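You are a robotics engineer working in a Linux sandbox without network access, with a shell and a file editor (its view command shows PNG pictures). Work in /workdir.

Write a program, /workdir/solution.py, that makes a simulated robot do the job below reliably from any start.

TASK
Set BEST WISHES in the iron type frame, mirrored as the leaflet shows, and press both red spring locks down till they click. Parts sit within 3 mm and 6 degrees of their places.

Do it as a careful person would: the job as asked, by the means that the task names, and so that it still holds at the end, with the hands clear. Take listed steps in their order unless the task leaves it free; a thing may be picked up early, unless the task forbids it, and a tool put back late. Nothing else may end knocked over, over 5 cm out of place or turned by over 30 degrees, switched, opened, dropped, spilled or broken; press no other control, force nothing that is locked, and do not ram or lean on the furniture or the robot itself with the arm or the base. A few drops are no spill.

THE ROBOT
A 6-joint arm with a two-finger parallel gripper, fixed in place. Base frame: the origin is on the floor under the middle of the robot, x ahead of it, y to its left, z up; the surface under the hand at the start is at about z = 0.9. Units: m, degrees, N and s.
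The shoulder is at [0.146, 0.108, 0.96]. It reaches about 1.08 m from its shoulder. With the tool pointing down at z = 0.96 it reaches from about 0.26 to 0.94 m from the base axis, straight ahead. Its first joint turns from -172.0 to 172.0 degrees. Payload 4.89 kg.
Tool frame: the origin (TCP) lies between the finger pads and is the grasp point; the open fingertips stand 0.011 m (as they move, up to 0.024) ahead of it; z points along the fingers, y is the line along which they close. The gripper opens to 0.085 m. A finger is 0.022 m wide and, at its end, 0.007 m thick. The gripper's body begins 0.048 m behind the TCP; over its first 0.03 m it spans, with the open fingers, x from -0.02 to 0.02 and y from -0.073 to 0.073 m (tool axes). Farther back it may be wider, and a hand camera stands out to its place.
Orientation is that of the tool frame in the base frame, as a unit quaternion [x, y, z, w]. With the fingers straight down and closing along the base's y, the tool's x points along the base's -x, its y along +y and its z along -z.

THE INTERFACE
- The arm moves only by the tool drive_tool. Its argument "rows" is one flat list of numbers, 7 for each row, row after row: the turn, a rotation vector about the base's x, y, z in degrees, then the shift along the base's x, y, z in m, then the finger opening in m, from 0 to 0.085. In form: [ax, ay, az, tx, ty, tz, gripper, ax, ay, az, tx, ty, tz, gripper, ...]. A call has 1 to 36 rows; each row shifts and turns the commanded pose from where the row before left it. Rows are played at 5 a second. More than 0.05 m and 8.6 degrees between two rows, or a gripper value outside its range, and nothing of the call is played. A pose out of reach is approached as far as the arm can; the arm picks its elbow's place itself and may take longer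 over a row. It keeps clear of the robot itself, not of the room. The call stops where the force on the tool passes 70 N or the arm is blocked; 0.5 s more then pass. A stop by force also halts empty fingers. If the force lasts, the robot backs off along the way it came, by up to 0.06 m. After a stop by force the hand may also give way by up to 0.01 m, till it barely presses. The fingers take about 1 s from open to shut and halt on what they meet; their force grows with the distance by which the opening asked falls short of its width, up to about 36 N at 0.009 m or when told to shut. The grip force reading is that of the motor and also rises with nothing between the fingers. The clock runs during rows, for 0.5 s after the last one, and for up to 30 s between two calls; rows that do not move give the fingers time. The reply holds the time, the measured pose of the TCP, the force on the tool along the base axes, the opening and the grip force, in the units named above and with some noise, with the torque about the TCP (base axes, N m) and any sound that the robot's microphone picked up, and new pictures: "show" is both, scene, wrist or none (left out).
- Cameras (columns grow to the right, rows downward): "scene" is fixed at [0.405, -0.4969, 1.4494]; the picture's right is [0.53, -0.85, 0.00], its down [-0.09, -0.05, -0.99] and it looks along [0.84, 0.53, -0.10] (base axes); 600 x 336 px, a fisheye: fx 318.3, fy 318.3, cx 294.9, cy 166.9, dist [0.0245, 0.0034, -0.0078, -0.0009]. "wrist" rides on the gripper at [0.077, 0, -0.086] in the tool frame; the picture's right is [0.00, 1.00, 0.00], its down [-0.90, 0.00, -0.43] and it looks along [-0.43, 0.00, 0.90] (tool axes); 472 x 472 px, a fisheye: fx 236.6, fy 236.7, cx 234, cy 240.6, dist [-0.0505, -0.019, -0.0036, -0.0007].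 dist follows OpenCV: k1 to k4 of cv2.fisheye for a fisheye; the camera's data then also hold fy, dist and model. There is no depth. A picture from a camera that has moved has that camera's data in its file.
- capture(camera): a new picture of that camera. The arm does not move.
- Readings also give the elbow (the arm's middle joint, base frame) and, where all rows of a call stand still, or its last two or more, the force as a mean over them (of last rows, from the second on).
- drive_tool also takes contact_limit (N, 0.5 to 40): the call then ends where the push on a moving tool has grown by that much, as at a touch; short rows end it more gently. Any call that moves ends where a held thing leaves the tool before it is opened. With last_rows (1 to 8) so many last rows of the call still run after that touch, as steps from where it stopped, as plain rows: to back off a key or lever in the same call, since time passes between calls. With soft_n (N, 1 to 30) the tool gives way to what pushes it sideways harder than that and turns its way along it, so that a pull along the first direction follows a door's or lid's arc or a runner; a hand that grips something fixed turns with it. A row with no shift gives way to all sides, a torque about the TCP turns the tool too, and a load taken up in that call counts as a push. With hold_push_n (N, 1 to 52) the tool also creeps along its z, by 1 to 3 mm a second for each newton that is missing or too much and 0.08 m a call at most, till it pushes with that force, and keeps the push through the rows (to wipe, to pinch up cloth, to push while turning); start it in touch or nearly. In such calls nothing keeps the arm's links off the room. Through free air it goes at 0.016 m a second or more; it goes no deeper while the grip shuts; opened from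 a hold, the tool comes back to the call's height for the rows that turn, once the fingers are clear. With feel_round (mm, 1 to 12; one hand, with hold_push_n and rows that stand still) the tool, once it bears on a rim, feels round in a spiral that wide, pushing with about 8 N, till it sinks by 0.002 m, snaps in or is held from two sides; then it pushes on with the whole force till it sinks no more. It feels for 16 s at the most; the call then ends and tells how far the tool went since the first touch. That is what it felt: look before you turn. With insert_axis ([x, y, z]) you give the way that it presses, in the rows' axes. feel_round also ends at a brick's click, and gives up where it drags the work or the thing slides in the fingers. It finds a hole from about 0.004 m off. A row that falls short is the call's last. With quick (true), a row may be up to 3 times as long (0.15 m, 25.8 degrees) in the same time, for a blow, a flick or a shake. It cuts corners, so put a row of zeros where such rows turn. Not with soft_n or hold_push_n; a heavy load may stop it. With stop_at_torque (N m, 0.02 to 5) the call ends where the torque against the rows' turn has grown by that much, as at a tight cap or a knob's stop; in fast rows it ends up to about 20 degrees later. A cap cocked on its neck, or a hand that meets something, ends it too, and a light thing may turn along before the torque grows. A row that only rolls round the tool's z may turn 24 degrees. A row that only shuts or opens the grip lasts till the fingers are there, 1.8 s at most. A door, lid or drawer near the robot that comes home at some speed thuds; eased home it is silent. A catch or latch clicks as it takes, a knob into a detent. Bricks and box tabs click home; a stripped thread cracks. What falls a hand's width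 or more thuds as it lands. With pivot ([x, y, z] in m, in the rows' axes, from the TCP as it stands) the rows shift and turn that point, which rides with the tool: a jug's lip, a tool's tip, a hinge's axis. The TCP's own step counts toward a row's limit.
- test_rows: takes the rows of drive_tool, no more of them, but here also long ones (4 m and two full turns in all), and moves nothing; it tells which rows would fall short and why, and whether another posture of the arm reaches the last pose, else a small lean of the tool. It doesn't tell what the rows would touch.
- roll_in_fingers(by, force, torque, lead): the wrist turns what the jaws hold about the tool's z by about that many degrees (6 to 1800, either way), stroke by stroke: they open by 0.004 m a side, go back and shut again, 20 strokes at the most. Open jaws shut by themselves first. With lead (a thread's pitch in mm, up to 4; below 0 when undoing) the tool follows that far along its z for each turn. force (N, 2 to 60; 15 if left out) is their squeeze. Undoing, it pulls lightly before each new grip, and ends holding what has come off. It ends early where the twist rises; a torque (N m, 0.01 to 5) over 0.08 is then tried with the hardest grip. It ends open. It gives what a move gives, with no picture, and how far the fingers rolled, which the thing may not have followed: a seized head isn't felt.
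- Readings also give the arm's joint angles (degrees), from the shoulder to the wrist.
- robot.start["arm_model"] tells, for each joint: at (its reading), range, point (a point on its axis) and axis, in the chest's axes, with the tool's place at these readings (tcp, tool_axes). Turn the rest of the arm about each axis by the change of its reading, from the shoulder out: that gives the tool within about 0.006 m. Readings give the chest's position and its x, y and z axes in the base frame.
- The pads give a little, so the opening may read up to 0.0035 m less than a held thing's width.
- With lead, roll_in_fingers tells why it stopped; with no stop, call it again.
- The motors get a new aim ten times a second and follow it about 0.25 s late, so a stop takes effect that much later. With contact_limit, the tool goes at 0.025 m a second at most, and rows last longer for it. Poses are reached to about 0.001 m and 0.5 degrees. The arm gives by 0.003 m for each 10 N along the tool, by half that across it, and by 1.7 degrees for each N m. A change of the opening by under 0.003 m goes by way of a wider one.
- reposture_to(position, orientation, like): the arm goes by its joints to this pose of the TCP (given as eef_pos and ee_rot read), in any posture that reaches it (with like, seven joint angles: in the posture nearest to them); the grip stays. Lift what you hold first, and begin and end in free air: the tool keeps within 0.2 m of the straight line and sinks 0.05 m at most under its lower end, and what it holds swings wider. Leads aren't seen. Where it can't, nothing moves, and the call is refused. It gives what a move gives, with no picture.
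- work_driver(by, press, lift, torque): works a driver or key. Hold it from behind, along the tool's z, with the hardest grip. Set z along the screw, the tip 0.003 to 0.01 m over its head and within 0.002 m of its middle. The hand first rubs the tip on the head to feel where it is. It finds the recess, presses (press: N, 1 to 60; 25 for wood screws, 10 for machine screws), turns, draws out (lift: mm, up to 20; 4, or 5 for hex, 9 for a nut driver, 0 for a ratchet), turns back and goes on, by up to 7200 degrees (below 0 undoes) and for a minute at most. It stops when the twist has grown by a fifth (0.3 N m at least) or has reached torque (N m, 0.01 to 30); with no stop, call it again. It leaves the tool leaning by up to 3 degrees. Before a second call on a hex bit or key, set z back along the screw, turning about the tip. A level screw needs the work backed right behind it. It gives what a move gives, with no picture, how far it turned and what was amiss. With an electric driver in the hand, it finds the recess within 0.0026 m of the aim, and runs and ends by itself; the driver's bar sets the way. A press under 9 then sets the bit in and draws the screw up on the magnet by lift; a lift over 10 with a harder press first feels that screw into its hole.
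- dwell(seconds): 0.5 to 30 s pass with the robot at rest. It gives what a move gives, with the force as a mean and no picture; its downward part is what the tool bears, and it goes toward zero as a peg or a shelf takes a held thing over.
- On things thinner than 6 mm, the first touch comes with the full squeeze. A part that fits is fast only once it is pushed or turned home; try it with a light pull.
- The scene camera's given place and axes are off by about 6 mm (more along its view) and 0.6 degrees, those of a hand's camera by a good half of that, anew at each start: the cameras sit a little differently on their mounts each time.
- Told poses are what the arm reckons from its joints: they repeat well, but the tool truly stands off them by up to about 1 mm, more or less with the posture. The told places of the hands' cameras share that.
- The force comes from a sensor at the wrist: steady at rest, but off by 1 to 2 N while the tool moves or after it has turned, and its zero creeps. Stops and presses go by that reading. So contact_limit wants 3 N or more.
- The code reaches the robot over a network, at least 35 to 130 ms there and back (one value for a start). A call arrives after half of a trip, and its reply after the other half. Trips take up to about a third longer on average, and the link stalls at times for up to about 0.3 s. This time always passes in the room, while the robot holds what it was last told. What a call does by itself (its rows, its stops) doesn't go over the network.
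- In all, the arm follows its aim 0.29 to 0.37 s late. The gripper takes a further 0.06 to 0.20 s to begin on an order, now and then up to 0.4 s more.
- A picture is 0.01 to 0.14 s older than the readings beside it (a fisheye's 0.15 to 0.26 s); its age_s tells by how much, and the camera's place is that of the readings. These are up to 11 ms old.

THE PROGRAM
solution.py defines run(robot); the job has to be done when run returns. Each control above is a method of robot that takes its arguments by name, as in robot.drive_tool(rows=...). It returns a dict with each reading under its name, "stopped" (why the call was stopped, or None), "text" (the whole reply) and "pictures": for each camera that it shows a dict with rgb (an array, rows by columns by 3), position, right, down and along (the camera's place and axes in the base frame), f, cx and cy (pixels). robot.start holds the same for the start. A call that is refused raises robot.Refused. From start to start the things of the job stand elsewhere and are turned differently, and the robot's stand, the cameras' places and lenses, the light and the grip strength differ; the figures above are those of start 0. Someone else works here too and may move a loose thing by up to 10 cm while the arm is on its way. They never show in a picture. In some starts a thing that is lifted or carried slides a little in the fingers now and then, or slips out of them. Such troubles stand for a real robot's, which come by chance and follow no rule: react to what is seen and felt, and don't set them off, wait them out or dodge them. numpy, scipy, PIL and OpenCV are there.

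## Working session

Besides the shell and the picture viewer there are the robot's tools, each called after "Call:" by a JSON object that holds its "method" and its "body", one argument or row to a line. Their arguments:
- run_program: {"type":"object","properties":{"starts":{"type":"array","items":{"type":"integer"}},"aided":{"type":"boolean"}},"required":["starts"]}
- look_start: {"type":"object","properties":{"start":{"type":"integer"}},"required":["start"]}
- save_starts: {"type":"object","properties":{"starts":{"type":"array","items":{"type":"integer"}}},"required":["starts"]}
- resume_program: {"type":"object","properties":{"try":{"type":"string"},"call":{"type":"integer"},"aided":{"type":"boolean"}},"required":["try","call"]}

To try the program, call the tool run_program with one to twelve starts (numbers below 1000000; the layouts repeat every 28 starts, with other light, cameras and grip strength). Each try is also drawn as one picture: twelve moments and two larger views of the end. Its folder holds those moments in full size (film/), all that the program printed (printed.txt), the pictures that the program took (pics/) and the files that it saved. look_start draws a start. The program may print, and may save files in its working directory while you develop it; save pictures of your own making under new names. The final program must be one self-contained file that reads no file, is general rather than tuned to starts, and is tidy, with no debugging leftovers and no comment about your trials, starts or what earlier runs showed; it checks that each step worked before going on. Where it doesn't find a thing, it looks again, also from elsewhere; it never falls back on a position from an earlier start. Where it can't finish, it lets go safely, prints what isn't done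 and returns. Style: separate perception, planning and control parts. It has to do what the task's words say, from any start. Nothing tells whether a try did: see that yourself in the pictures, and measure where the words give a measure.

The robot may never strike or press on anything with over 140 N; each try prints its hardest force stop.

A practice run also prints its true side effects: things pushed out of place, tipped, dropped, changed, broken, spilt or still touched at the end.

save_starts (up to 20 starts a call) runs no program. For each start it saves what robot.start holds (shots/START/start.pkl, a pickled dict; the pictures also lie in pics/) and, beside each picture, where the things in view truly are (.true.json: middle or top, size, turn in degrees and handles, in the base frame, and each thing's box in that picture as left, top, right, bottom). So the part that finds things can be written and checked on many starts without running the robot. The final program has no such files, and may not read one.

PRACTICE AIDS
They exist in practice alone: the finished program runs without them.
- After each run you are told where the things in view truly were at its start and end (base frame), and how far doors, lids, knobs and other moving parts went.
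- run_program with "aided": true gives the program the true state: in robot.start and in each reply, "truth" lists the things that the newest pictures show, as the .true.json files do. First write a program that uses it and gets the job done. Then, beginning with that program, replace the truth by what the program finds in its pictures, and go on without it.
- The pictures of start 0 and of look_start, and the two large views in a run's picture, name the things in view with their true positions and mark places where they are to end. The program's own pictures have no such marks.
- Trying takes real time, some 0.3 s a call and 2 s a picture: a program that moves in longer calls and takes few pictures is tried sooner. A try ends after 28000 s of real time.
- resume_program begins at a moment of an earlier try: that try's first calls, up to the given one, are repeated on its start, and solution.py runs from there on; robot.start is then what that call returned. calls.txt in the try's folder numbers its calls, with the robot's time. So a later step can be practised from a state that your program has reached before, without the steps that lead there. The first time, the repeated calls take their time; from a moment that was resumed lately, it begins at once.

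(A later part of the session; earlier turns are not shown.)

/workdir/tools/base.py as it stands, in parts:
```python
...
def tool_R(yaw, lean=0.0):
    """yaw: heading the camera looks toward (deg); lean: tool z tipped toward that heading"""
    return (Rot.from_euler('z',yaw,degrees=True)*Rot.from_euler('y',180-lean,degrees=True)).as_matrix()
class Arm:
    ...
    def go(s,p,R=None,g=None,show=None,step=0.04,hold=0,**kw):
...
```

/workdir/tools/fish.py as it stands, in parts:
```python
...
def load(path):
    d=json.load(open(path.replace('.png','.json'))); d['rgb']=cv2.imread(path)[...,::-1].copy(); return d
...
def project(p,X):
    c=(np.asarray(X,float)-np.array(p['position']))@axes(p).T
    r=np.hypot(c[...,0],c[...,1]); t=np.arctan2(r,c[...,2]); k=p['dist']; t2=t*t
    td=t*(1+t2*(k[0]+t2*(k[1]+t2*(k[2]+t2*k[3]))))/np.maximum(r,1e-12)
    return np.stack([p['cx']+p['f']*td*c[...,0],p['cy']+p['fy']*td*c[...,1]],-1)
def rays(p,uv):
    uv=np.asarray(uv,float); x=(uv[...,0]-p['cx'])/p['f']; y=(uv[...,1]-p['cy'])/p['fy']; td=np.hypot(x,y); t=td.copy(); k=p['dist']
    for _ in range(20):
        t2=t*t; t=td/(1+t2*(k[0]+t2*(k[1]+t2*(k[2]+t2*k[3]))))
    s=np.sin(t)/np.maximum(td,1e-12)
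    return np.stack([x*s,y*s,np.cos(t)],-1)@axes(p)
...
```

View /workdir/v/a.png

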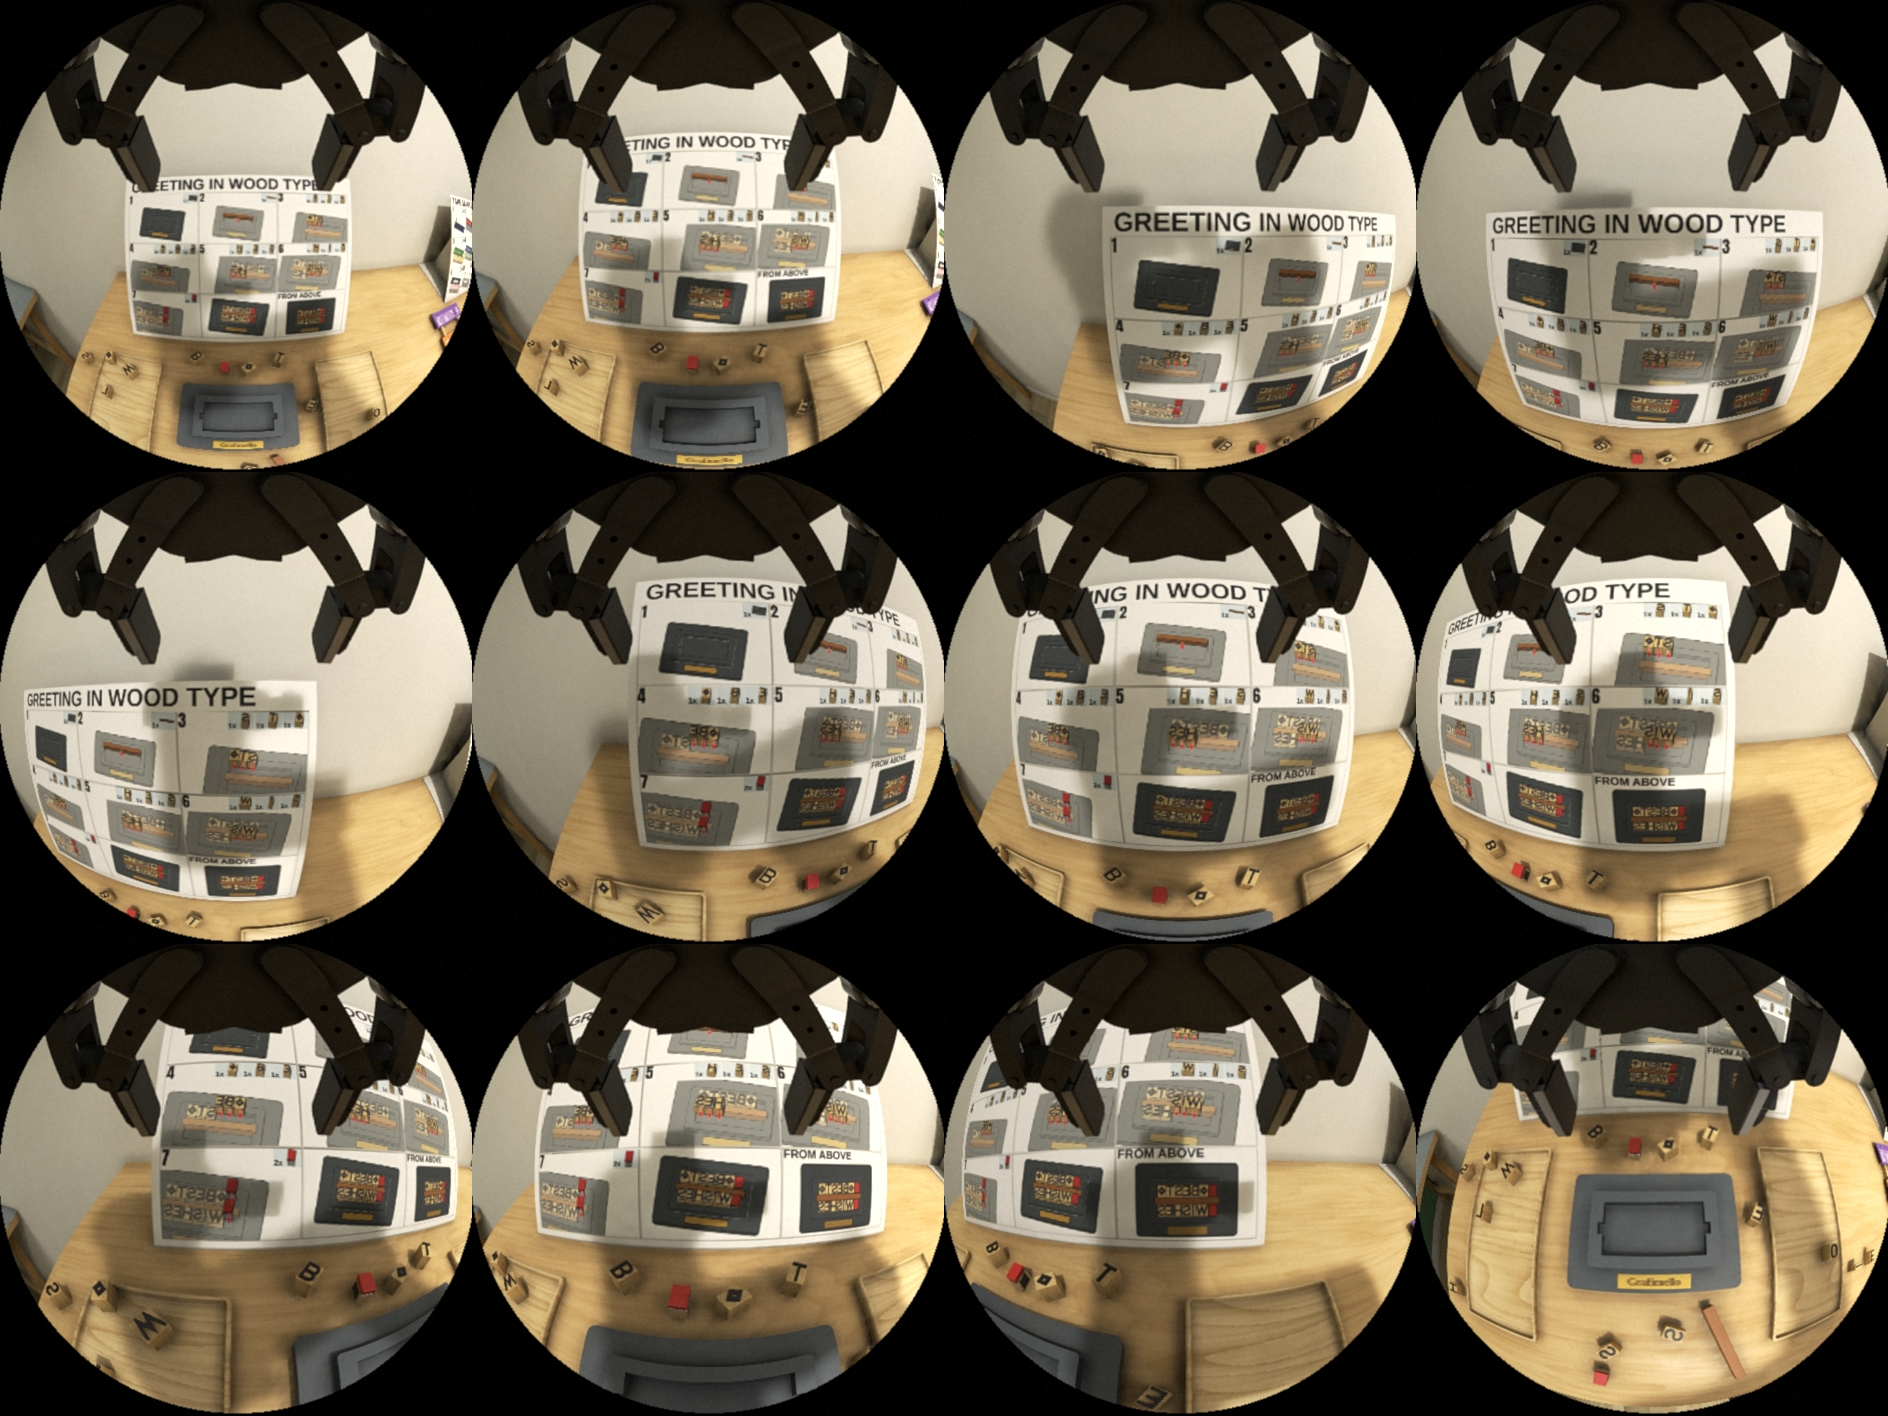

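```bash
cd /workdir; cat > tools/leaf.py <<'E'
import sys; sys.path.insert(0,'tools')
from fish import *
C=np.array([0.612,-0.145,0.9]); ex=np.array([-1,-1,0])/2**.5; ey=np.array([1,-1,0])/2**.5; ez=np.array([0,0,1.])
D='runs/003_start18/pics/%03d_wrist.png'
def tri(obs):
    A=np.zeros((3,3));b=np.zeros(3)
    for k,(u,v) in obs:
        p=load(D%k); d=rays(p,np.array([471-u,471-v])); M=np.eye(3)-np.outer(d,d); A+=M;b+=M@np.array(p['position'])
    X=np.linalg.solve(A,b); return X
tl=tri([(3,(1103-944,207)),(4,(1487-1416,212)),(8,(637-472,583-472))])
tr=tri([(4,(1822-1416,212)),(5,(316,682-472)),(10,(1727-1416,581-472))])
bl=tri([(13,(155,1245-944)),(8,(640-472,848-472)),(14,(538-472,1237-944))])
br=tri([(15,(1265-944,1246-944)),(10,(1724-1416,846-472)),(14,(884-472,1235-944))])
for X in (tl,tr,bl,br): print([(X-C)@e for e in (ex,ey,ez)])
def view(k,u0,u1,v0,v1,s):
    u=np.linspace(u0,u1,int((u1-u0)*s)); v=np.linspace(v0,v1,int((v1-v0)*s*0.88))
    X=tl+u[None,:,None]*(tr-tl)+v[:,None,None]*(bl-tl)
    m=project(load(D%k),X).astype(np.float32)
    return cv2.remap(load(D%k)['rgb'],m[...,0],m[...,1],cv2.INTER_LANCZOS4)[...,::-1]
rows=[]
for ks,(v0,v1) in zip([(8,9,10),(8,9,10),(13,14,15)],[(0.1,0.42),(0.38,0.70),(0.68,1.0)]):
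    r=[cv2.resize(view(k,i*0.32,i*0.32+0.36,v0,v1,1700),(620,480)) for i,k in enumerate(ks)]
    rows.append(np.hstack(r))
cv2.imwrite('v/a.png',np.vstack(rows))
E
python3 tools/leaf.py
```

```text
[np.float64(-0.2120455836196655), np.float64(0.3196864447471452), np.float64(0.26338954240897194)]
[np.float64(0.21141348489033548), np.float64(0.3110789961492285), np.float64(0.2664731025607868)]
[np.float64(-0.21062724986391868), np.float64(0.16315210987010342), np.float64(-0.0022713659125591645)]
[np.float64(0.21507258057096057), np.float64(0.16245056808607383), np.float64(0.0013955058069962112)]
```

View /workdir/v/a.png

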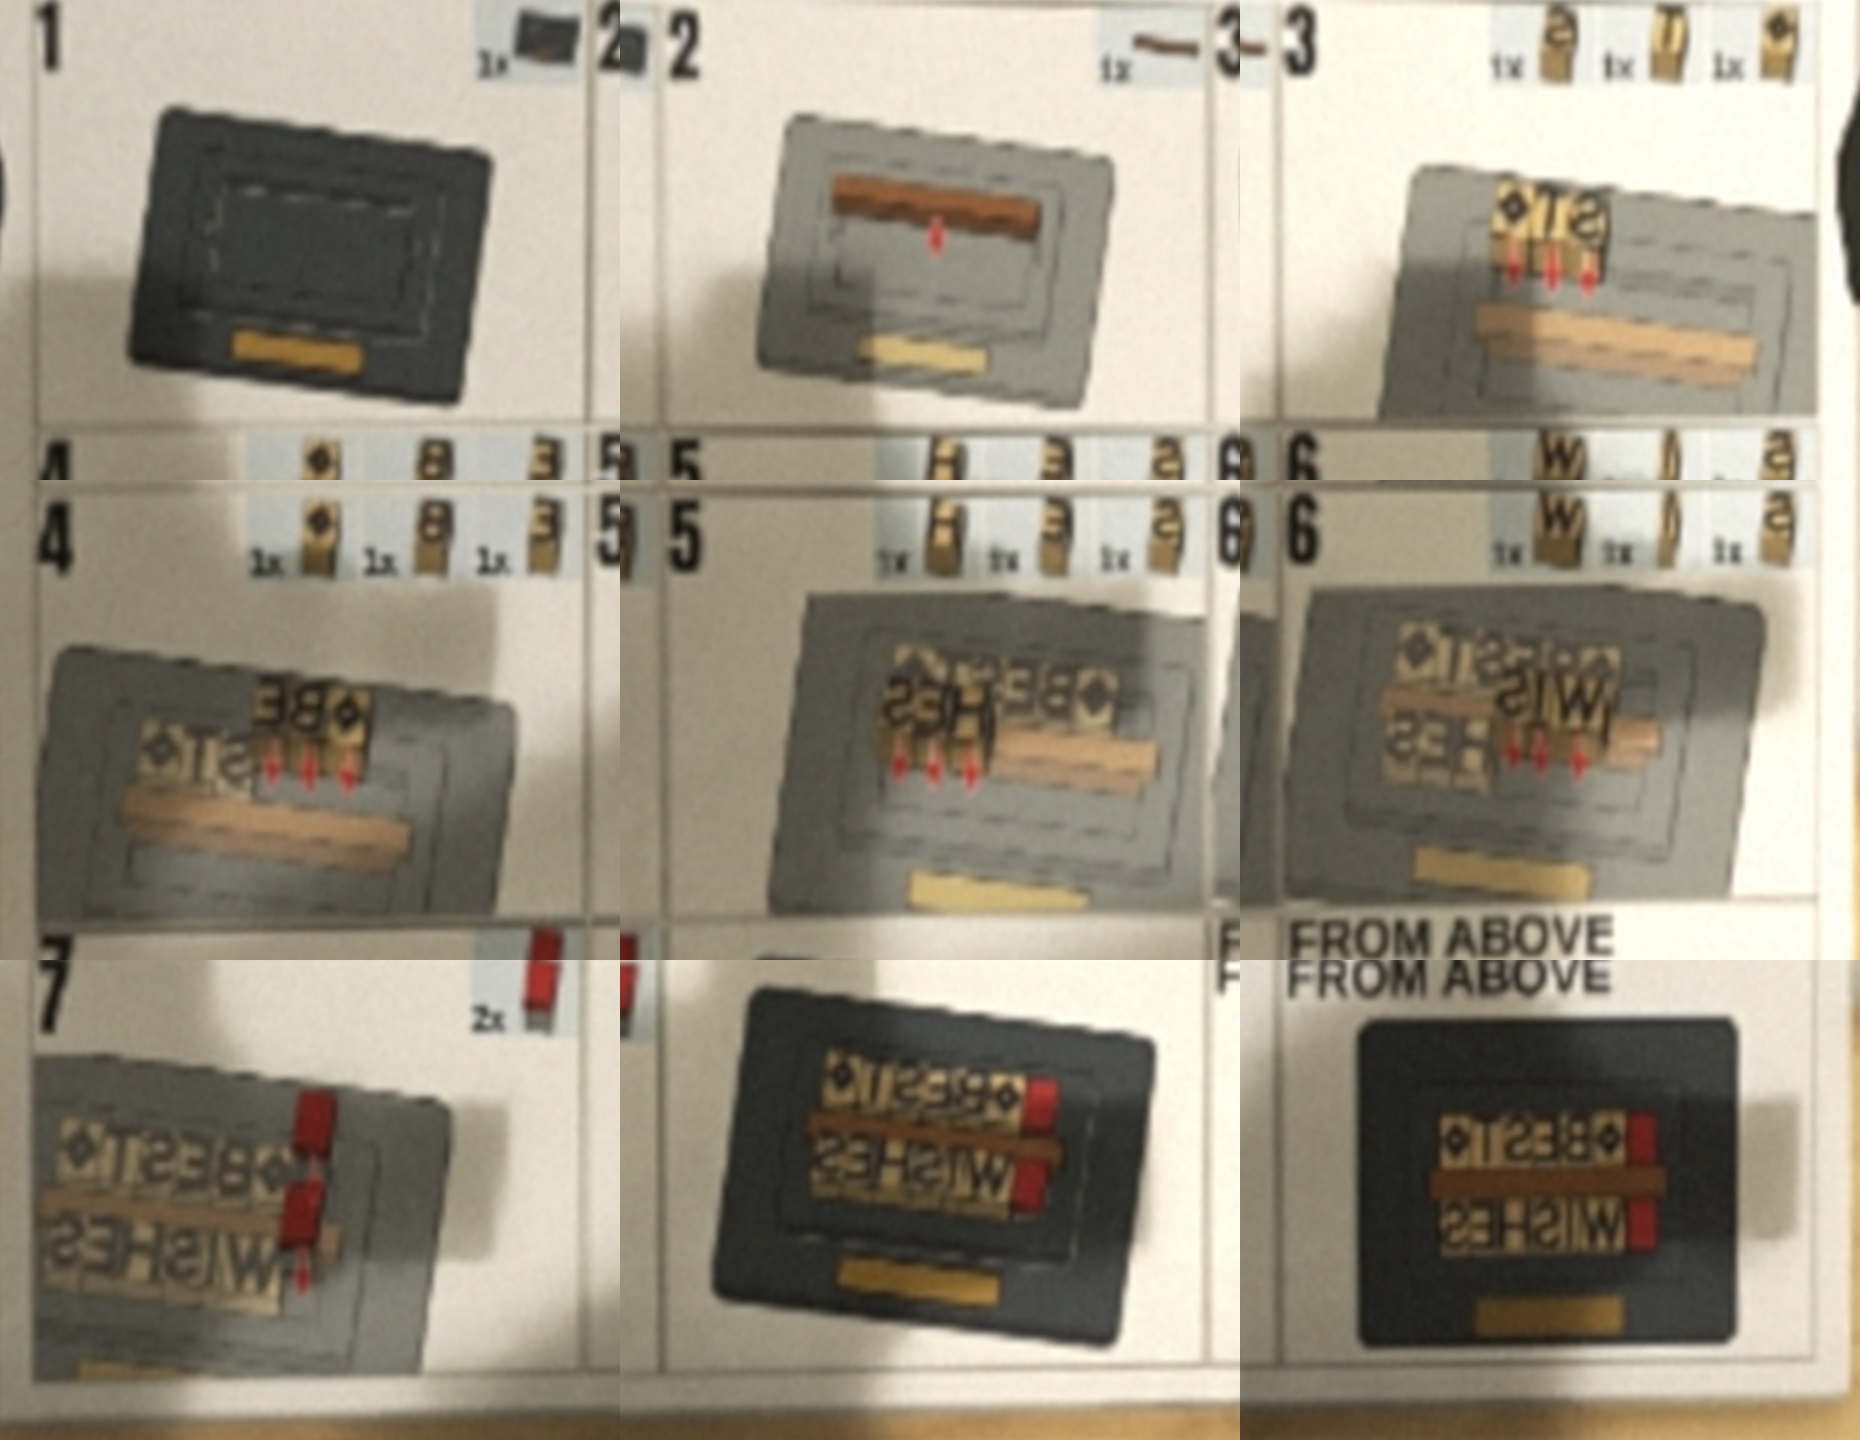

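```bash
cd /workdir; python3 - <<'E'
import sys; sys.path.insert(0,'tools')
from fish import *
D='runs/003_start18/pics/%03d_wrist.png'
ims=[cv2.resize(cv2.imread(D%k)[::-1,::-1],None,fx=2,fy=2,interpolation=cv2.INTER_CUBIC) for k in (19,20,22,23)]
im=np.vstack([np.hstack(ims[:2]),np.hstack(ims[2:])])
im=(255*(im/255.)**0.7).astype(np.uint8)
cv2.imwrite('v/a.png',im)
E
```

```text
(no output)
```

View /workdir/v/a.png

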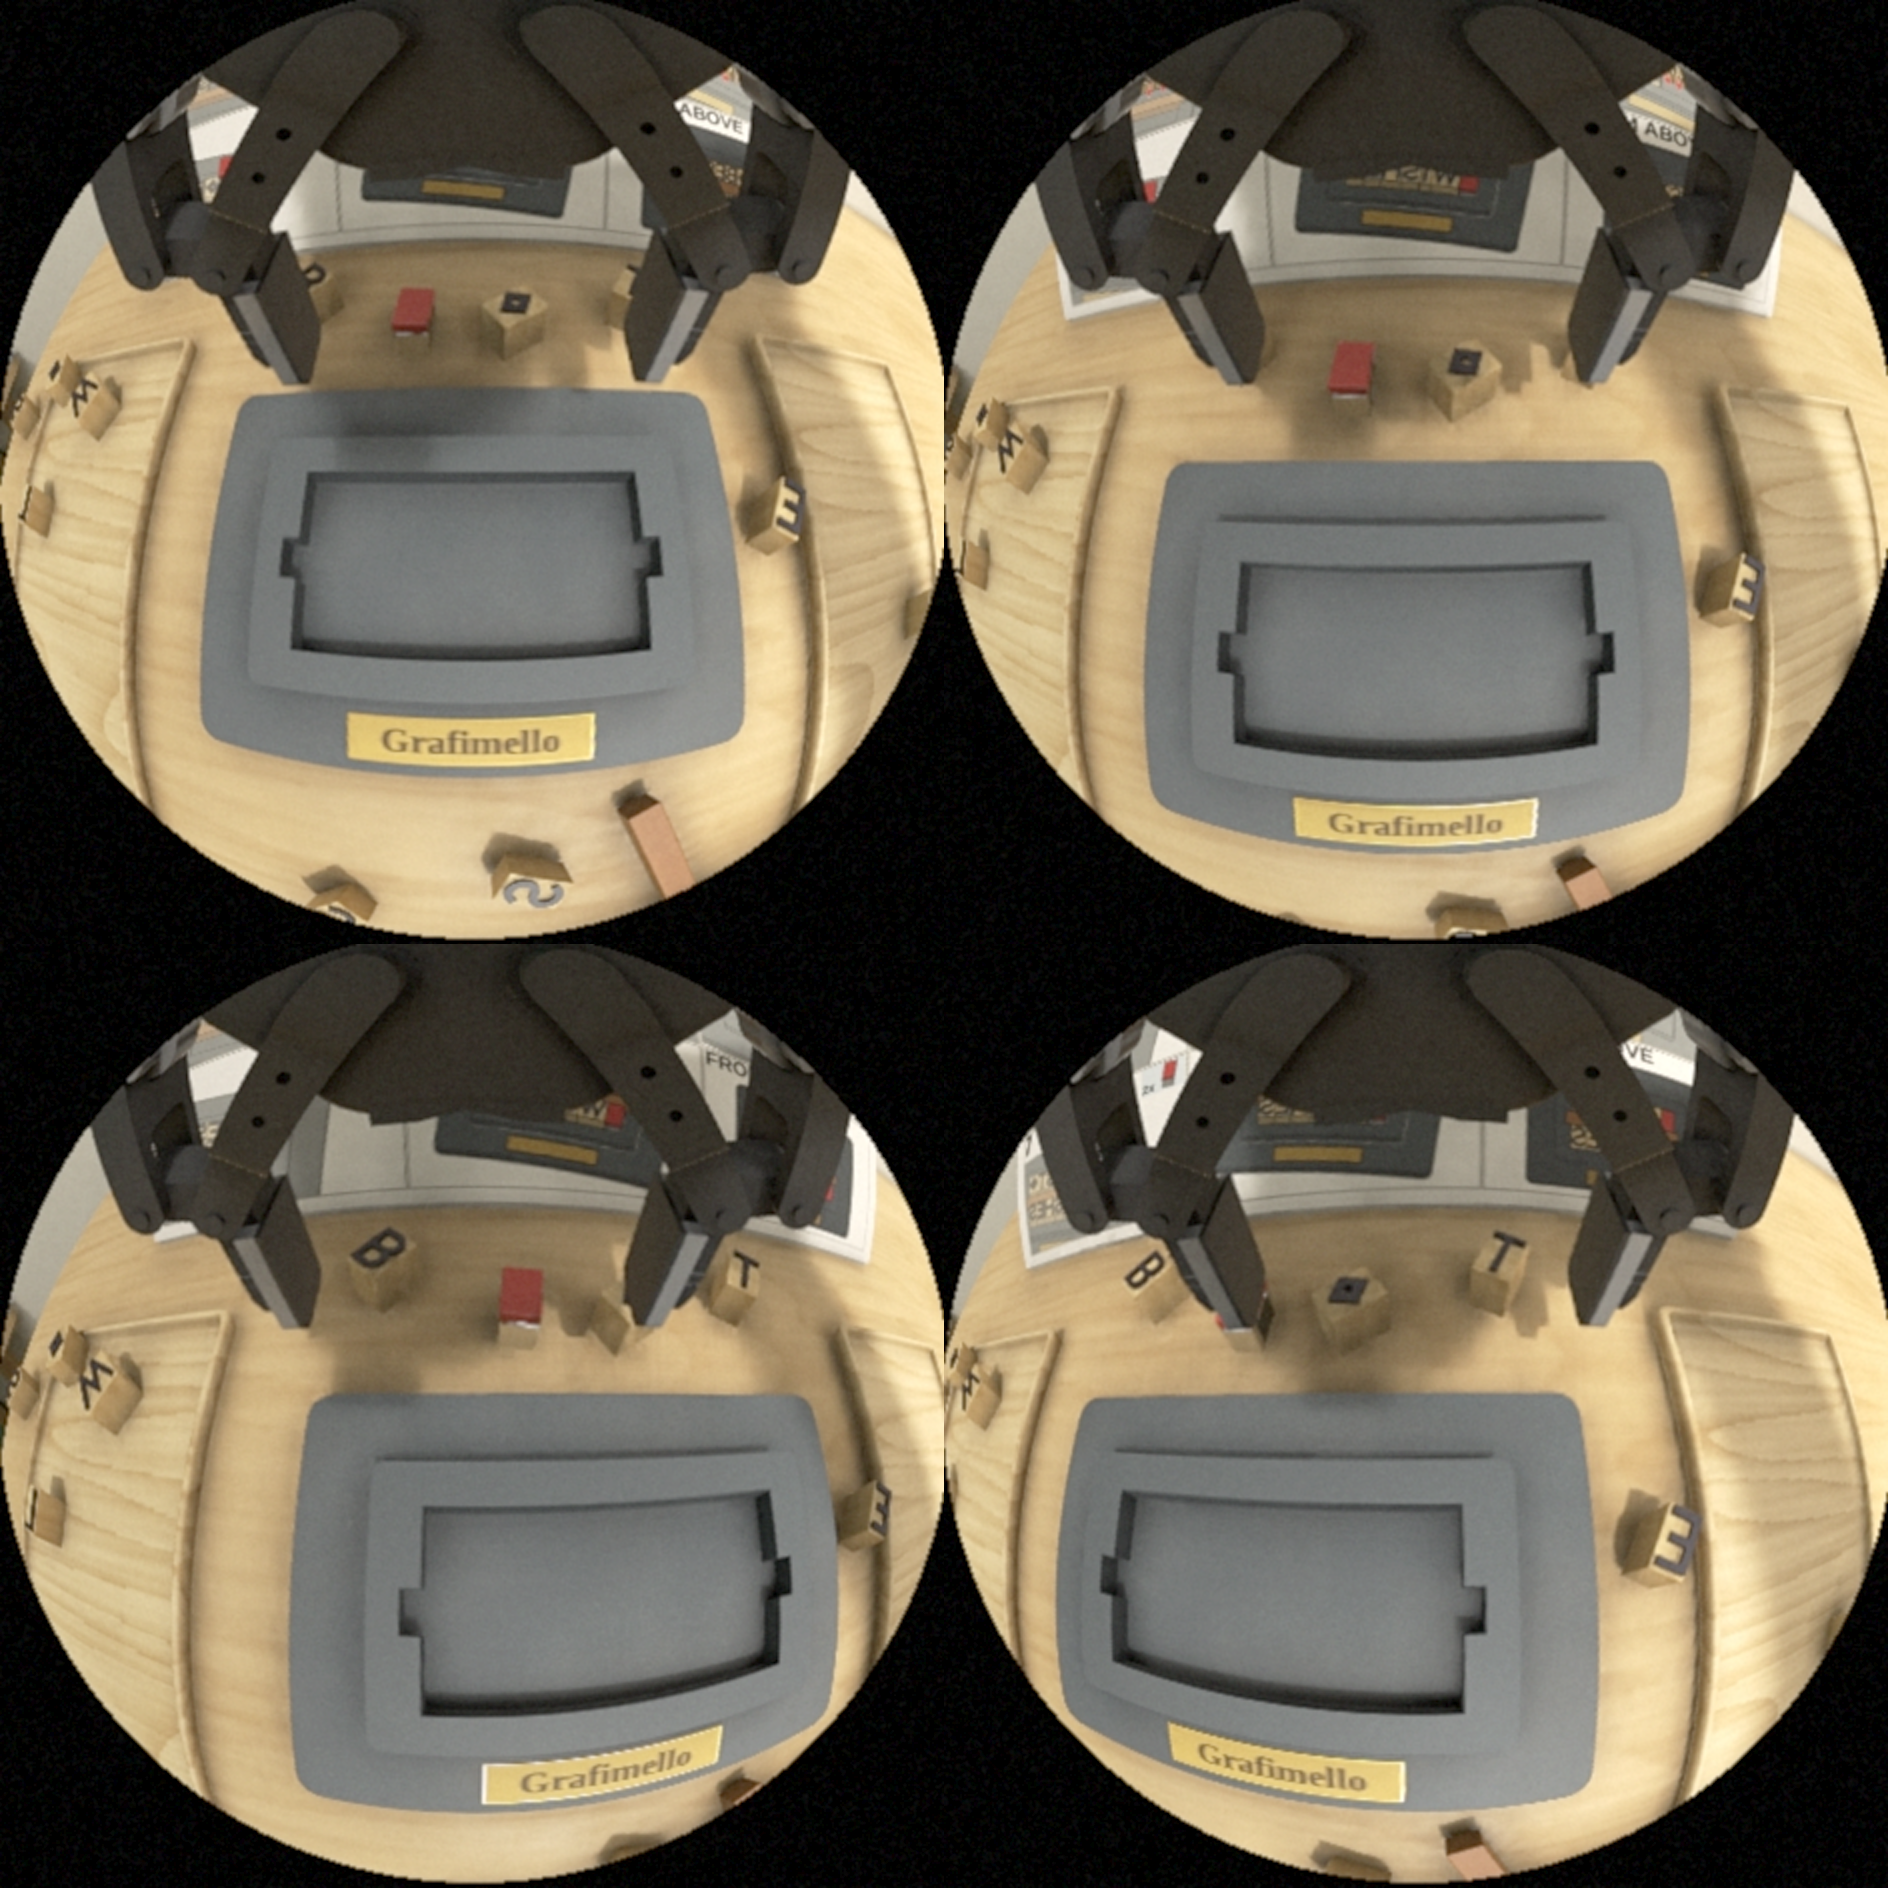

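```bash
cd /workdir; cat tools/base.py > solution.py; cat >> solution.py <<'E'
def run(robot):
    a=Arm(robot)
    C=np.array([0.612,-0.145,0.9]); ex=np.array([-1,-1,0])/2**.5; ey=np.array([1,-1,0])/2**.5; ez=np.array([0,0,1.])
    P=lambda x,y,z: C+x*ex+y*ey+z*ez
    log=[]
    def shot(p,R,g=None):
        a.go(p,R,g=g,hold=2,show='wrist'); log.append({k:v for k,v in a.last.items()})
    def look(T,yaw,lean,d,off=0,g=None):
        R=tool_R(yaw,lean); ax=R@Rot.from_euler('y',off,degrees=True).apply([-0.43,0,0.9028])
        shot(T-d*ax-R@np.array([0.077,0,-0.086]),R,g)
    a.go(P(0,0,0.15),tool_R(-45))
    for yaw in (-135,-90,-45,0,45,90,135):
        look(P(0,0,0.023),yaw,0,0.135,10)
    look(P(0,0,0.023),45,20,0.15,10)
    look(P(0,0,0.023),45,-20,0.15,10)
    look(P(0,0,0.023),-45,20,0.15,10)
    look(P(0,0,0.023),-45,-20,0.15,10)
    a.go(P(0,-0.1,0.15),tool_R(-45))
    T=np.array([0.528,0.017,0.91])
    for yaw in (-145,-100,-55,-10,35,80,125):
        look(T,yaw,15,0.135,0)
    look(T,35,-25,0.10,10)
    a.go(a.p+[0,0,0.05],tool_R(-45))
    T=np.array([0.535,-0.05,0.91])
    for yaw in (-135,-45,45,135):
        look(T,yaw,-20,0.115,10)
    a.go(P(0,-0.1,0.15),tool_R(-45))
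    for g in (0.06,0.04,0.03,0.021,0.012,0.0):
        a.go(a.p,g=g,hold=4)
        shot(a.p,a.R,g)
    for (x,y) in [(0,0.0),(0,0.05),(0.0,0.0)][:1]:
        a.go(P(x,y,0.06),tool_R(-45),hold=1)
        a.go(P(x,y,0.02),contact_limit=4,step=0.002)
        robot.dwell(seconds=1); print(robot.dwell(seconds=0.5)['text'])
        a.go(P(x,y,0.06))
    for (x,y) in [(0,0.042),(0.08,0.0),(0,-0.095)]:
        a.go(P(x,y,0.06),tool_R(-45 if x==0 else 45),hold=1)
        a.go(P(x,y,0.02),contact_limit=4,step=0.002)
        print(robot.dwell(seconds=1)['text'])
        a.go(P(x,y,0.06))
    a.go(a.p+[0,0,0.15])
    pickle.dump(log,open('log.pkl','wb'))
E
```

```text
(no output)
```

Call:
{"method": "run_program", "body": {
  "starts": [18],
  "aided": true
}}

```text
start 18: the program ran to its end; ended at 129 s after 57 calls; force stops 0; side effects: none; picture: runs/004_start18/film.png
truly, at the start (base frame, m): spacing bar middle [0.464, -0.102, 0.907], turned -22.0 degrees; diamond block middle [0.839, -0.04, 0.916], turned 60.0 degrees; letter t block middle [0.644, -0.275, 0.912], turned -162.0 degrees; letter s block middle [0.866, 0.011, 0.912], turned 5.0 degrees; letter e block middle [0.314, -0.326, 0.912], turned 53.0 degrees; letter b block middle [0.745, -0.177, 0.912], turned 3.0 degrees; diamond block middle [0.669, -0.226, 0.912], turned -11.0 degrees; letter s block middle [0.55, -0.019, 0.912], turned -3.0 degrees; letter e block middle [0.541, -0.234, 0.912], turned -164.0 degrees; letter h block middle [0.73, 0.138, 0.912], turned 139.0 degrees; letter s block middle [0.521, -0.081, 0.912], turned -67.0 degrees; letter i block middle [0.347, -0.289, 0.912], turned -46.0 degrees; letter w block middle [0.791, -0.059, 0.916], turned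 102.0 degrees; spring lock middle [0.528, 0.017, 0.91], turned -145.0 degrees; spring lock middle [0.697, -0.199, 0.91], turned -140.0 degrees; iron type frame middle [0.612, -0.145, 0.911], turned -135.0 degrees
truly, at the end (base frame, m): spacing bar middle [0.464, -0.103, 0.907], turned -23.0 degrees; diamond block middle [0.839, -0.04, 0.916], turned 60.0 degrees; letter t block middle [0.644, -0.275, 0.912], turned -162.0 degrees; letter s block middle [0.866, 0.011, 0.912], turned 5.0 degrees; letter e block middle [0.314, -0.326, 0.912], turned 53.0 degrees; letter b block middle [0.745, -0.177, 0.912], turned 3.0 degrees; diamond block middle [0.669, -0.226, 0.912], turned -11.0 degrees; letter s block middle [0.441, -0.053, 0.912], turned -23.0 degrees; letter e block middle [0.541, -0.234, 0.912], turned -164.0 degrees; letter h block middle [0.73, 0.138, 0.912], turned 139.0 degrees; letter s block middle [0.519, -0.081, 0.912], turned -68.0 degrees; letter i block middle [0.347, -0.289, 0.912], turned -46.0 degrees; letter w block middle [0.791, -0.059, 0.916], turned 102.0 degrees; spring lock middle [0.485, 0.012, 0.91], turned 140.0 degrees; spring lock middle [0.697, -0.199, 0.91], turned -140.0 degrees; iron type frame middle [0.624, -0.146, 0.911], turned -138.0 degrees
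0.0], [0.0, 1.0, 0.0], [0.0, 0.0, 1.0]]
[ 0.5448 -0.0778  0.96  ] time: 120.9 | eef_pos: [0.5443, -0.0783, 0.9595] | ee_rot: [0.379, 0.925, 0.001, 0.003] | contact_force: [-0.7, -4.2, -5.5] | ft_torque: [0.73, -0.16, 0.18] | grip_width: 0.0 | finger_force: 22.9 | joint angles: [-25.1, 3.2, 0.0, 114.6, 118.2, 89.9, 19.5] | elbow: [0.085, -0.0039, 1.3841] | joints allow a turn about the tool's z of: [150.0, -190.0] | chest position: [-0.0, 0.0, 0.96] | chest axes: [[1.0, 0.0, 0.0], [0.0, 1.0, 0.0], [0.0, 0.0, 1.0]]
[ 0.5448 -0.0778  0.92  ] time: 125.5 | eef_pos: [0.5443, -0.0783, 0.9237] | ee_rot: [0.383, 0.924, 0.0, 0.002] | contact_force: [-0.2, -0.1, 0.5] | ft_torque: [0.05, -0.04, 0.01] | grip_width: 0.0 | finger_force: 23.2 | joint angles: [-25.1, 6.0, 0.0, 117.6, 123.9, 89.9, 20.1] | elbow: [0.103, -0.0131, 1.383] | joints allow a turn about the tool's z of: [150.0, -190.0] | chest position: [-0.0, 0.0, 0.96] | chest axes: [[1.0, 0.0, 0.0], [0.0, 1.0, 0.0], [0.0, 0.0, 1.0]] | stopped in row 20: the force on the tool changed by as much as was asked; the commanded pose now lies on the row's line, as far along as the tool got
time: 127.0
eef_pos: [0.5443, -0.0783, 0.9237]
ee_rot: [0.383, 0.924, 0.001, 0.003]
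contact_force: [-0.1, 0.1, -0.2]
mean force: [-0.23, 0.07, 0.14]
ft_torque: [0.03, -0.01, 0.0]
grip_width: 0.0
finger_force: 23.0
joint angles: [-25.1, 6.0, 0.0, 117.7, 124.0, 89.9, 20.1]
elbow: [0.103, -0.0131, 1.383]
chest position: [-0.0, 0.0, 0.96]
chest axes: [[1.0, 0.0, 0.0], [0.0, 1.0, 0.0], [0.0, 0.0, 1.0]]
[ 0.5448 -0.0778  0.96  ] time: 127.9 | eef_pos: [0.5448, -0.0773, 0.9599] | ee_rot: [0.383, 0.924, 0.001, 0.003] | contact_force: [-0.7, 1.0, -0.1] | ft_torque: [-0.08, -0.09, 0.01] | grip_width: 0.0 | finger_force: 22.7 | joint angles: [-24.9, 3.2, 0.0, 114.6, 118.2, 89.9, 20.2] | elbow: [0.085, -0.0037, 1.3841] | joints allow a turn about the tool's z of: [150.0, -190.0] | chest position: [-0.0, 0.0, 0.96] | chest axes: [[1.0, 0.0, 0.0], [0.0, 1.0, 0.0], [0.0, 0.0, 1.0]]
[ 0.5448 -0.0778  1.11  ] time: 129.3 | eef_pos: [0.5455, -0.0772, 1.1108] | ee_rot: [0.384, 0.924, 0.0, 0.004] | contact_force: [-0.4, -0.2, -0.5] | ft_torque: [0.05, -0.05, -0.01] | grip_width: 0.0 | finger_force: 23.1 | joint angles: [-24.9, -2.7, 0.0, 97.4, 95.1, 90.0, 20.2] | elbow: [0.045, 0.015, 1.385] | joints allow a turn about the tool's z of: [150.0, -190.0] | chest position: [-0.0, 0.0, 0.96] | chest axes: [[1.0, 0.0, 0.0], [0.0, 1.0, 0.0], [0.0, 0.0, 1.0]]
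```

```bash
cd /workdir; ls runs runs/004*; tail -n 60 runs/004*/printed.txt | grep -v '^chest\|^elbow\|^joint' | cut -c1-260
```

```text
runs:
002_start1
003_start18
004_start18

runs/004_start18:
calls.txt
film
film.png
log.pkl
pics
printed.txt
solution.py
[ 0.612 -0.145  0.92 ] time: 99.2 | eef_pos: [0.6118, -0.1454, 0.9366] | ee_rot: [0.383, 0.924, 0.0, -0.002] | contact_force: [0.1, -0.7, 0.9] | ft_torque: [0.06, -0.01, 0.02] | grip_width: 0.0 | finger_force: 21.0 | joint angles: [-28.4, 15.4, 0.0, 103.7, 118
time: 101.8
eef_pos: [0.6118, -0.1454, 0.9366]
ee_rot: [0.383, 0.924, 0.001, -0.002]
contact_force: [0.3, -0.4, 0.6]
mean force: [0.11, -0.4, 0.53]
ft_torque: [0.05, 0.04, 0.01]
grip_width: 0.0
finger_force: 23.5
[ 0.612 -0.145  0.96 ] time: 102.7 | eef_pos: [0.6116, -0.1453, 0.9599] | ee_rot: [0.383, 0.924, 0.001, -0.002] | contact_force: [0.3, -0.5, -0.6] | ft_torque: [0.06, 0.05, -0.01] | grip_width: 0.0 | finger_force: 22.9 | joint angles: [-28.4, 13.9, 0.0, 101.8,
[ 0.6417 -0.1747  0.96  ] time: 103.9 | eef_pos: [0.6422, -0.1755, 0.9602] | ee_rot: [0.382, 0.924, -0.004, 0.002] | contact_force: [0.2, -0.2, 0.0] | ft_torque: [0.02, 0.05, 0.01] | grip_width: 0.0 | finger_force: 22.6 | joint angles: [-29.3, 18.5, 0.0, 95.8,
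[ 0.6417 -0.1747  0.92  ] time: 106.3 | eef_pos: [0.6418, -0.1756, 0.9468] | ee_rot: [0.382, 0.924, -0.004, 0.002] | contact_force: [0.1, -0.1, 0.2] | ft_torque: [-0.01, -0.02, 0.0] | grip_width: 0.0 | finger_force: 23.1 | joint angles: [-29.3, 19.2, 0.0, 96.9
time: 107.8
eef_pos: [0.6418, -0.1755, 0.9468]
ee_rot: [0.382, 0.924, -0.004, 0.002]
contact_force: [0.0, 0.0, -0.1]
mean force: [0.1, 0.0, 0.16]
ft_torque: [-0.01, -0.01, 0.0]
grip_width: 0.0
finger_force: 22.7
[ 0.6417 -0.1747  0.96  ] time: 108.7 | eef_pos: [0.6421, -0.1745, 0.9594] | ee_rot: [0.382, 0.924, -0.004, 0.002] | contact_force: [-0.2, -0.3, 0.0] | ft_torque: [0.03, -0.05, -0.03] | grip_width: 0.0 | finger_force: 22.5 | joint angles: [-29.2, 18.5, 0.0, 96
[ 0.5554 -0.2016  0.96  ] time: 112.0 | eef_pos: [0.5547, -0.2004, 0.9602] | ee_rot: [-0.383, 0.924, -0.001, -0.002] | contact_force: [1.2, 3.3, 5.7] | ft_torque: [-0.65, 0.22, -0.19] | grip_width: 0.0 | finger_force: 22.8 | joint angles: [-36.5, 9.1, 0.0, 107
[ 0.5554 -0.2016  0.92  ] time: 115.3 | eef_pos: [0.5552, -0.2004, 0.9366] | ee_rot: [-0.382, 0.924, -0.001, -0.002] | contact_force: [-0.4, -0.4, 0.8] | ft_torque: [0.05, -0.07, 0.0] | grip_width: 0.0 | finger_force: 21.3 | joint angles: [-36.5, 10.8, 0.0, 10
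time: 116.8
eef_pos: [0.5552, -0.2004, 0.9366]
ee_rot: [-0.382, 0.924, -0.001, -0.002]
contact_force: [-0.2, -0.5, 0.9]
mean force: [-0.26, -0.45, 0.84]
ft_torque: [0.07, -0.03, -0.01]
grip_width: 0.0
finger_force: 22.4
[ 0.5554 -0.2016  0.96  ] time: 117.7 | eef_pos: [0.5555, -0.2016, 0.9597] | ee_rot: [-0.382, 0.924, -0.001, -0.001] | contact_force: [0.1, -0.8, -0.4] | ft_torque: [0.11, 0.0, 0.0] | grip_width: 0.0 | finger_force: 23.3 | joint angles: [-36.5, 9.3, 0.0, 107.6
[ 0.5448 -0.0778  0.96  ] time: 120.9 | eef_pos: [0.5443, -0.0783, 0.9595] | ee_rot: [0.379, 0.925, 0.001, 0.003] | contact_force: [-0.7, -4.2, -5.5] | ft_torque: [0.73, -0.16, 0.18] | grip_width: 0.0 | finger_force: 22.9 | joint angles: [-25.1, 3.2, 0.0, 114.
[ 0.5448 -0.0778  0.92  ] time: 125.5 | eef_pos: [0.5443, -0.0783, 0.9237] | ee_rot: [0.383, 0.924, 0.0, 0.002] | contact_force: [-0.2, -0.1, 0.5] | ft_torque: [0.05, -0.04, 0.01] | grip_width: 0.0 | finger_force: 23.2 | joint angles: [-25.1, 6.0, 0.0, 117.6, 
time: 127.0
eef_pos: [0.5443, -0.0783, 0.9237]
ee_rot: [0.383, 0.924, 0.001, 0.003]
contact_force: [-0.1, 0.1, -0.2]
mean force: [-0.23, 0.07, 0.14]
ft_torque: [0.03, -0.01, 0.0]
grip_width: 0.0
finger_force: 23.0
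[ 0.5448 -0.0778  0.96  ] time: 127.9 | eef_pos: [0.5448, -0.0773, 0.9599] | ee_rot: [0.383, 0.924, 0.001, 0.003] | contact_force: [-0.7, 1.0, -0.1] | ft_torque: [-0.08, -0.09, 0.01] | grip_width: 0.0 | finger_force: 22.7 | joint angles: [-24.9, 3.2, 0.0, 114.
[ 0.5448 -0.0778  1.11  ] time: 129.3 | eef_pos: [0.5455, -0.0772, 1.1108] | ee_rot: [0.384, 0.924, 0.0, 0.004] | contact_force: [-0.4, -0.2, -0.5] | ft_torque: [0.05, -0.05, -0.01] | grip_width: 0.0 | finger_force: 23.1 | joint angles: [-24.9, -2.7, 0.0, 97.4
```

```bash
cd /workdir; python3 - <<'E'
import pickle,numpy as np,cv2
L=pickle.load(open('runs/004_start18/log.pkl','rb'))
for i,l in enumerate(L):
    T={t['name']:t for t in l['truth']} if isinstance(l['truth'],list) else l['truth']
    f=T.get('iron type frame')
    print(i,l['time'],l['eef_pos'],l['contact_force'],l['grip_width'],l['stopped'],f and (f['centre'],f['yaw']),l['pictures']['wrist']['age_s'])
print(L[0].keys()); print(L[0]['truth'])
ims=[l['pictures']['wrist']['rgb'][::-1,::-1,::-1] for l in L[11:23]]
cv2.imwrite('v/a.png',np.vstack([np.hstack(ims[r*4:r*4+4]) for r in range(3)]))
E
```

```text
0 5.3 [0.5836, -0.1741, 0.967] [-1.3, -3.9, -7.7] 0.0852 None ([0.612, -0.145, 0.911], -135.0) 0.176
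1 7.6 [0.6125, -0.1861, 0.9673] [-1.1, -2.6, -6.0] 0.0852 None ([0.612, -0.145, 0.911], -135.0) 0.185
2 9.8 [0.641, -0.1742, 0.9675] [-0.9, -1.1, -3.4] 0.0852 None ([0.612, -0.145, 0.911], -135.0) 0.184
3 12.1 [0.6532, -0.1449, 0.9666] [-0.2, 0.5, -0.7] 0.0852 None ([0.612, -0.145, 0.911], -135.0) 0.183
4 14.4 [0.6412, -0.1164, 0.9676] [0.6, 2.1, 2.8] 0.0852 None ([0.612, -0.145, 0.911], -135.0) 0.182
5 16.6 [0.612, -0.1043, 0.9673] [1.9, 3.5, 5.6] 0.0852 None ([0.612, -0.145, 0.911], -135.0) 0.171
6 18.9 [0.5836, -0.1159, 0.9674] [1.5, 4.3, 7.6] 0.0852 None ([0.612, -0.145, 0.911], -135.0) 0.17
7 22.4 [0.6222, -0.1343, 0.9914] [1.5, 3.3, 2.4] 0.0852 None ([0.612, -0.145, 0.911], -135.0) 0.192
8 24.6 [0.6518, -0.1057, 0.966] [0.4, 1.2, 2.5] 0.0852 None ([0.612, -0.145, 0.911], -135.0) 0.191
9 28.3 [0.6226, -0.155, 0.9908] [-0.1, -0.6, -3.6] 0.0852 None ([0.612, -0.145, 0.911], -135.0) 0.171
10 30.6 [0.6501, -0.1837, 0.9661] [-1.0, -1.7, -2.8] 0.0852 None ([0.612, -0.145, 0.911], -135.0) 0.18
11 36.0 [0.5206, 0.0113, 0.9496] [-1.7, -3.8, -8.2] 0.0852 None ([0.612, -0.145, 0.911], -135.0) 0.187
12 38.3 [0.5266, 0.0081, 0.9496] [-1.6, -3.1, -7.2] 0.0852 None ([0.612, -0.145, 0.911], -135.0) 0.186
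13 40.5 [0.5327, 0.0091, 0.9493] [-0.6, -1.0, -3.9] 0.0852 None ([0.612, -0.145, 0.911], -135.0) 0.185
14 42.8 [0.5368, 0.0153, 0.9501] [-0.3, 0.7, -1.1] 0.0852 None ([0.612, -0.145, 0.911], -135.0) 0.184
15 45.1 [0.5356, 0.0216, 0.9499] [1.2, 2.2, 2.4] 0.0852 None ([0.612, -0.145, 0.911], -135.0) 0.183
16 47.3 [0.5293, 0.0253, 0.9497] [2.1, 3.7, 5.0] 0.0852 None ([0.612, -0.145, 0.911], -135.0) 0.182
17 49.6 [0.5233, 0.0245, 0.9499] [1.6, 4.8, 7.1] 0.0852 None ([0.612, -0.145, 0.911], -135.0) 0.181
18 53.2 [0.5648, 0.0449, 0.9118] [-19.2, -1.3, 41.6] 0.0876 None ([0.612, -0.145, 0.911], -135.0) 0.183
19 59.5 [0.4976, -0.0863, 0.9167] [-1.0, -3.0, -6.7] 0.0852 None ([0.612, -0.145, 0.911], -135.0) 0.179
20 63.0 [0.5681, -0.0831, 0.9156] [-9.2, 3.8, -1.7] 0.0852 None ([0.614, -0.145, 0.911], -136.0) 0.191
21 66.5 [0.5707, -0.0131, 0.9171] [0.1, 1.1, 2.6] 0.0852 None ([0.624, -0.146, 0.911], -138.0) 0.193
22 69.9 [0.4976, -0.0128, 0.9171] [0.5, 4.1, 5.8] 0.0852 None ([0.624, -0.146, 0.911], -138.0) 0.172
23 78.5 [0.5415, -0.0747, 1.0498] [-0.9, -1.4, -3.9] 0.0604 None ([0.624, -0.146, 0.911], -138.0) 0.196
24 81.8 [0.5415, -0.0747, 1.0498] [-0.4, -1.6, -3.9] 0.0404 None ([0.624, -0.146, 0.911], -138.0) 0.181
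25 84.9 [0.5415, -0.0747, 1.0497] [-0.8, -1.1, -3.6] 0.0304 None ([0.624, -0.146, 0.911], -138.0) 0.199
26 88.0 [0.5415, -0.0747, 1.0498] [-1.0, -1.1, -3.8] 0.0212 None ([0.624, -0.146, 0.911], -138.0) 0.183
27 91.1 [0.5415, -0.0747, 1.0497] [-0.8, -1.1, -3.9] 0.0124 None ([0.624, -0.146, 0.911], -138.0) 0.201
28 94.2 [0.5415, -0.0747, 1.0498] [-0.6, -1.7, -3.4] 0.0 None ([0.624, -0.146, 0.911], -138.0) 0.176
dict_keys(['stopped', 'text', 'time', 'eef_pos', 'ee_rot', 'contact_force', 'mean force', 'ft_torque', 'grip_width', 'finger_force', 'joint angles', 'elbow', "joints allow a turn about the tool's z of", 'chest position', 'chest axes', 'truth', 'pictures'])
[{'name': 'spacing bar', 'centre': [0.464, -0.102, 0.907], 'size': [0.112, 0.012, 0.015], 'yaw': -22.0, 'tilt': 0, 'foot_top_z': [0.9, 0.915]}, {'name': 'diamond block', 'centre': [0.839, -0.04, 0.916], 'size': [0.015, 0.021, 0.023], 'yaw': 60.0, 'tilt': 0, 'foot_top_z': [0.904, 0.927]}, {'name': 'letter t block', 'centre': [0.644, -0.275, 0.912], 'size': [0.014, 0.021, 0.023], 'yaw': -162.0, 'tilt': 0, 'foot_top_z': [0.9, 0.923]}, {'name': 'letter s block', 'centre': [0.866, 0.011, 0.912], 'size': [0.014, 0.021, 0.023], 'yaw': 5.0, 'tilt': 0, 'foot_top_z': [0.9, 0.923]}, {'name': 'letter b block', 'centre': [0.745, -0.177, 0.912], 'size': [0.015, 0.021, 0.023], 'yaw': 3.0, 'tilt': 0, 'foot_top_z': [0.9, 0.923]}, {'name': 'diamond block', 'centre': [0.669, -0.226, 0.912], 'size': [0.015, 0.021, 0.023], 'yaw': -11.0, 'tilt': 0, 'foot_top_z': [0.9, 0.923]}, {'name': 'letter s block', 'centre': [0.55, -0.019, 0.912], 'size': [0.014, 0.021, 0.023], 'yaw': -3.0, 'tilt': 0, 'foot_top_z': [0.9, 0.923]}, {'name': 'letter e block', 'centre': [0.541, -0.234, 0.912], 'size': [0.013, 0.021, 0.023], 'yaw': -164.0, 'tilt': 0, 'foot_top_z':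 [0.9, 0.923]}, {'name': 'letter h block', 'centre': [0.73, 0.138, 0.912], 'size': [0.016, 0.021, 0.023], 'yaw': 139.0, 'tilt': 0, 'foot_top_z': [0.9, 0.923]}, {'name': 'letter s block', 'centre': [0.521, -0.081, 0.912], 'size': [0.014, 0.021, 0.023], 'yaw': -67.0, 'tilt': 0, 'foot_top_z': [0.9, 0.923]}, {'name': 'letter w block', 'centre': [0.791, -0.059, 0.916], 'size': [0.022, 0.021, 0.023], 'yaw': 102.0, 'tilt': 0, 'foot_top_z': [0.904, 0.927]}, {'name': 'spring lock', 'centre': [0.528, 0.017, 0.91], 'size': [0.014, 0.021, 0.021], 'yaw': -145.0, 'tilt': 0, 'foot_top_z': [0.9, 0.921]}, {'name': 'spring lock', 'centre': [0.697, -0.199, 0.91], 'size': [0.014, 0.021, 0.021], 'yaw': -140.0, 'tilt': 0, 'foot_top_z': [0.9, 0.921]}, {'name': 'iron type frame', 'centre': [0.612, -0.145, 0.911], 'size': [0.18, 0.13, 0.023], 'yaw': -135.0, 'tilt': 0, 'foot_top_z': [0.9, 0.923]}, {'name': 'type tray', 'centre': [0.46, -0.269, 0.905], 'size': [0.125, 0.25, 0.011], 'yaw': -135.0, 'tilt': 0, 'foot_top_z': [0.9, 0.911]}, {'name': 'letter o block', 'centre': [0.422, -0.267, 0.916], 'size': [0.016, 0.021, 0.023], 'yaw': -141.0, 'tilt': 0, 'foot_top_z': [0.904, 0.927]}]
```

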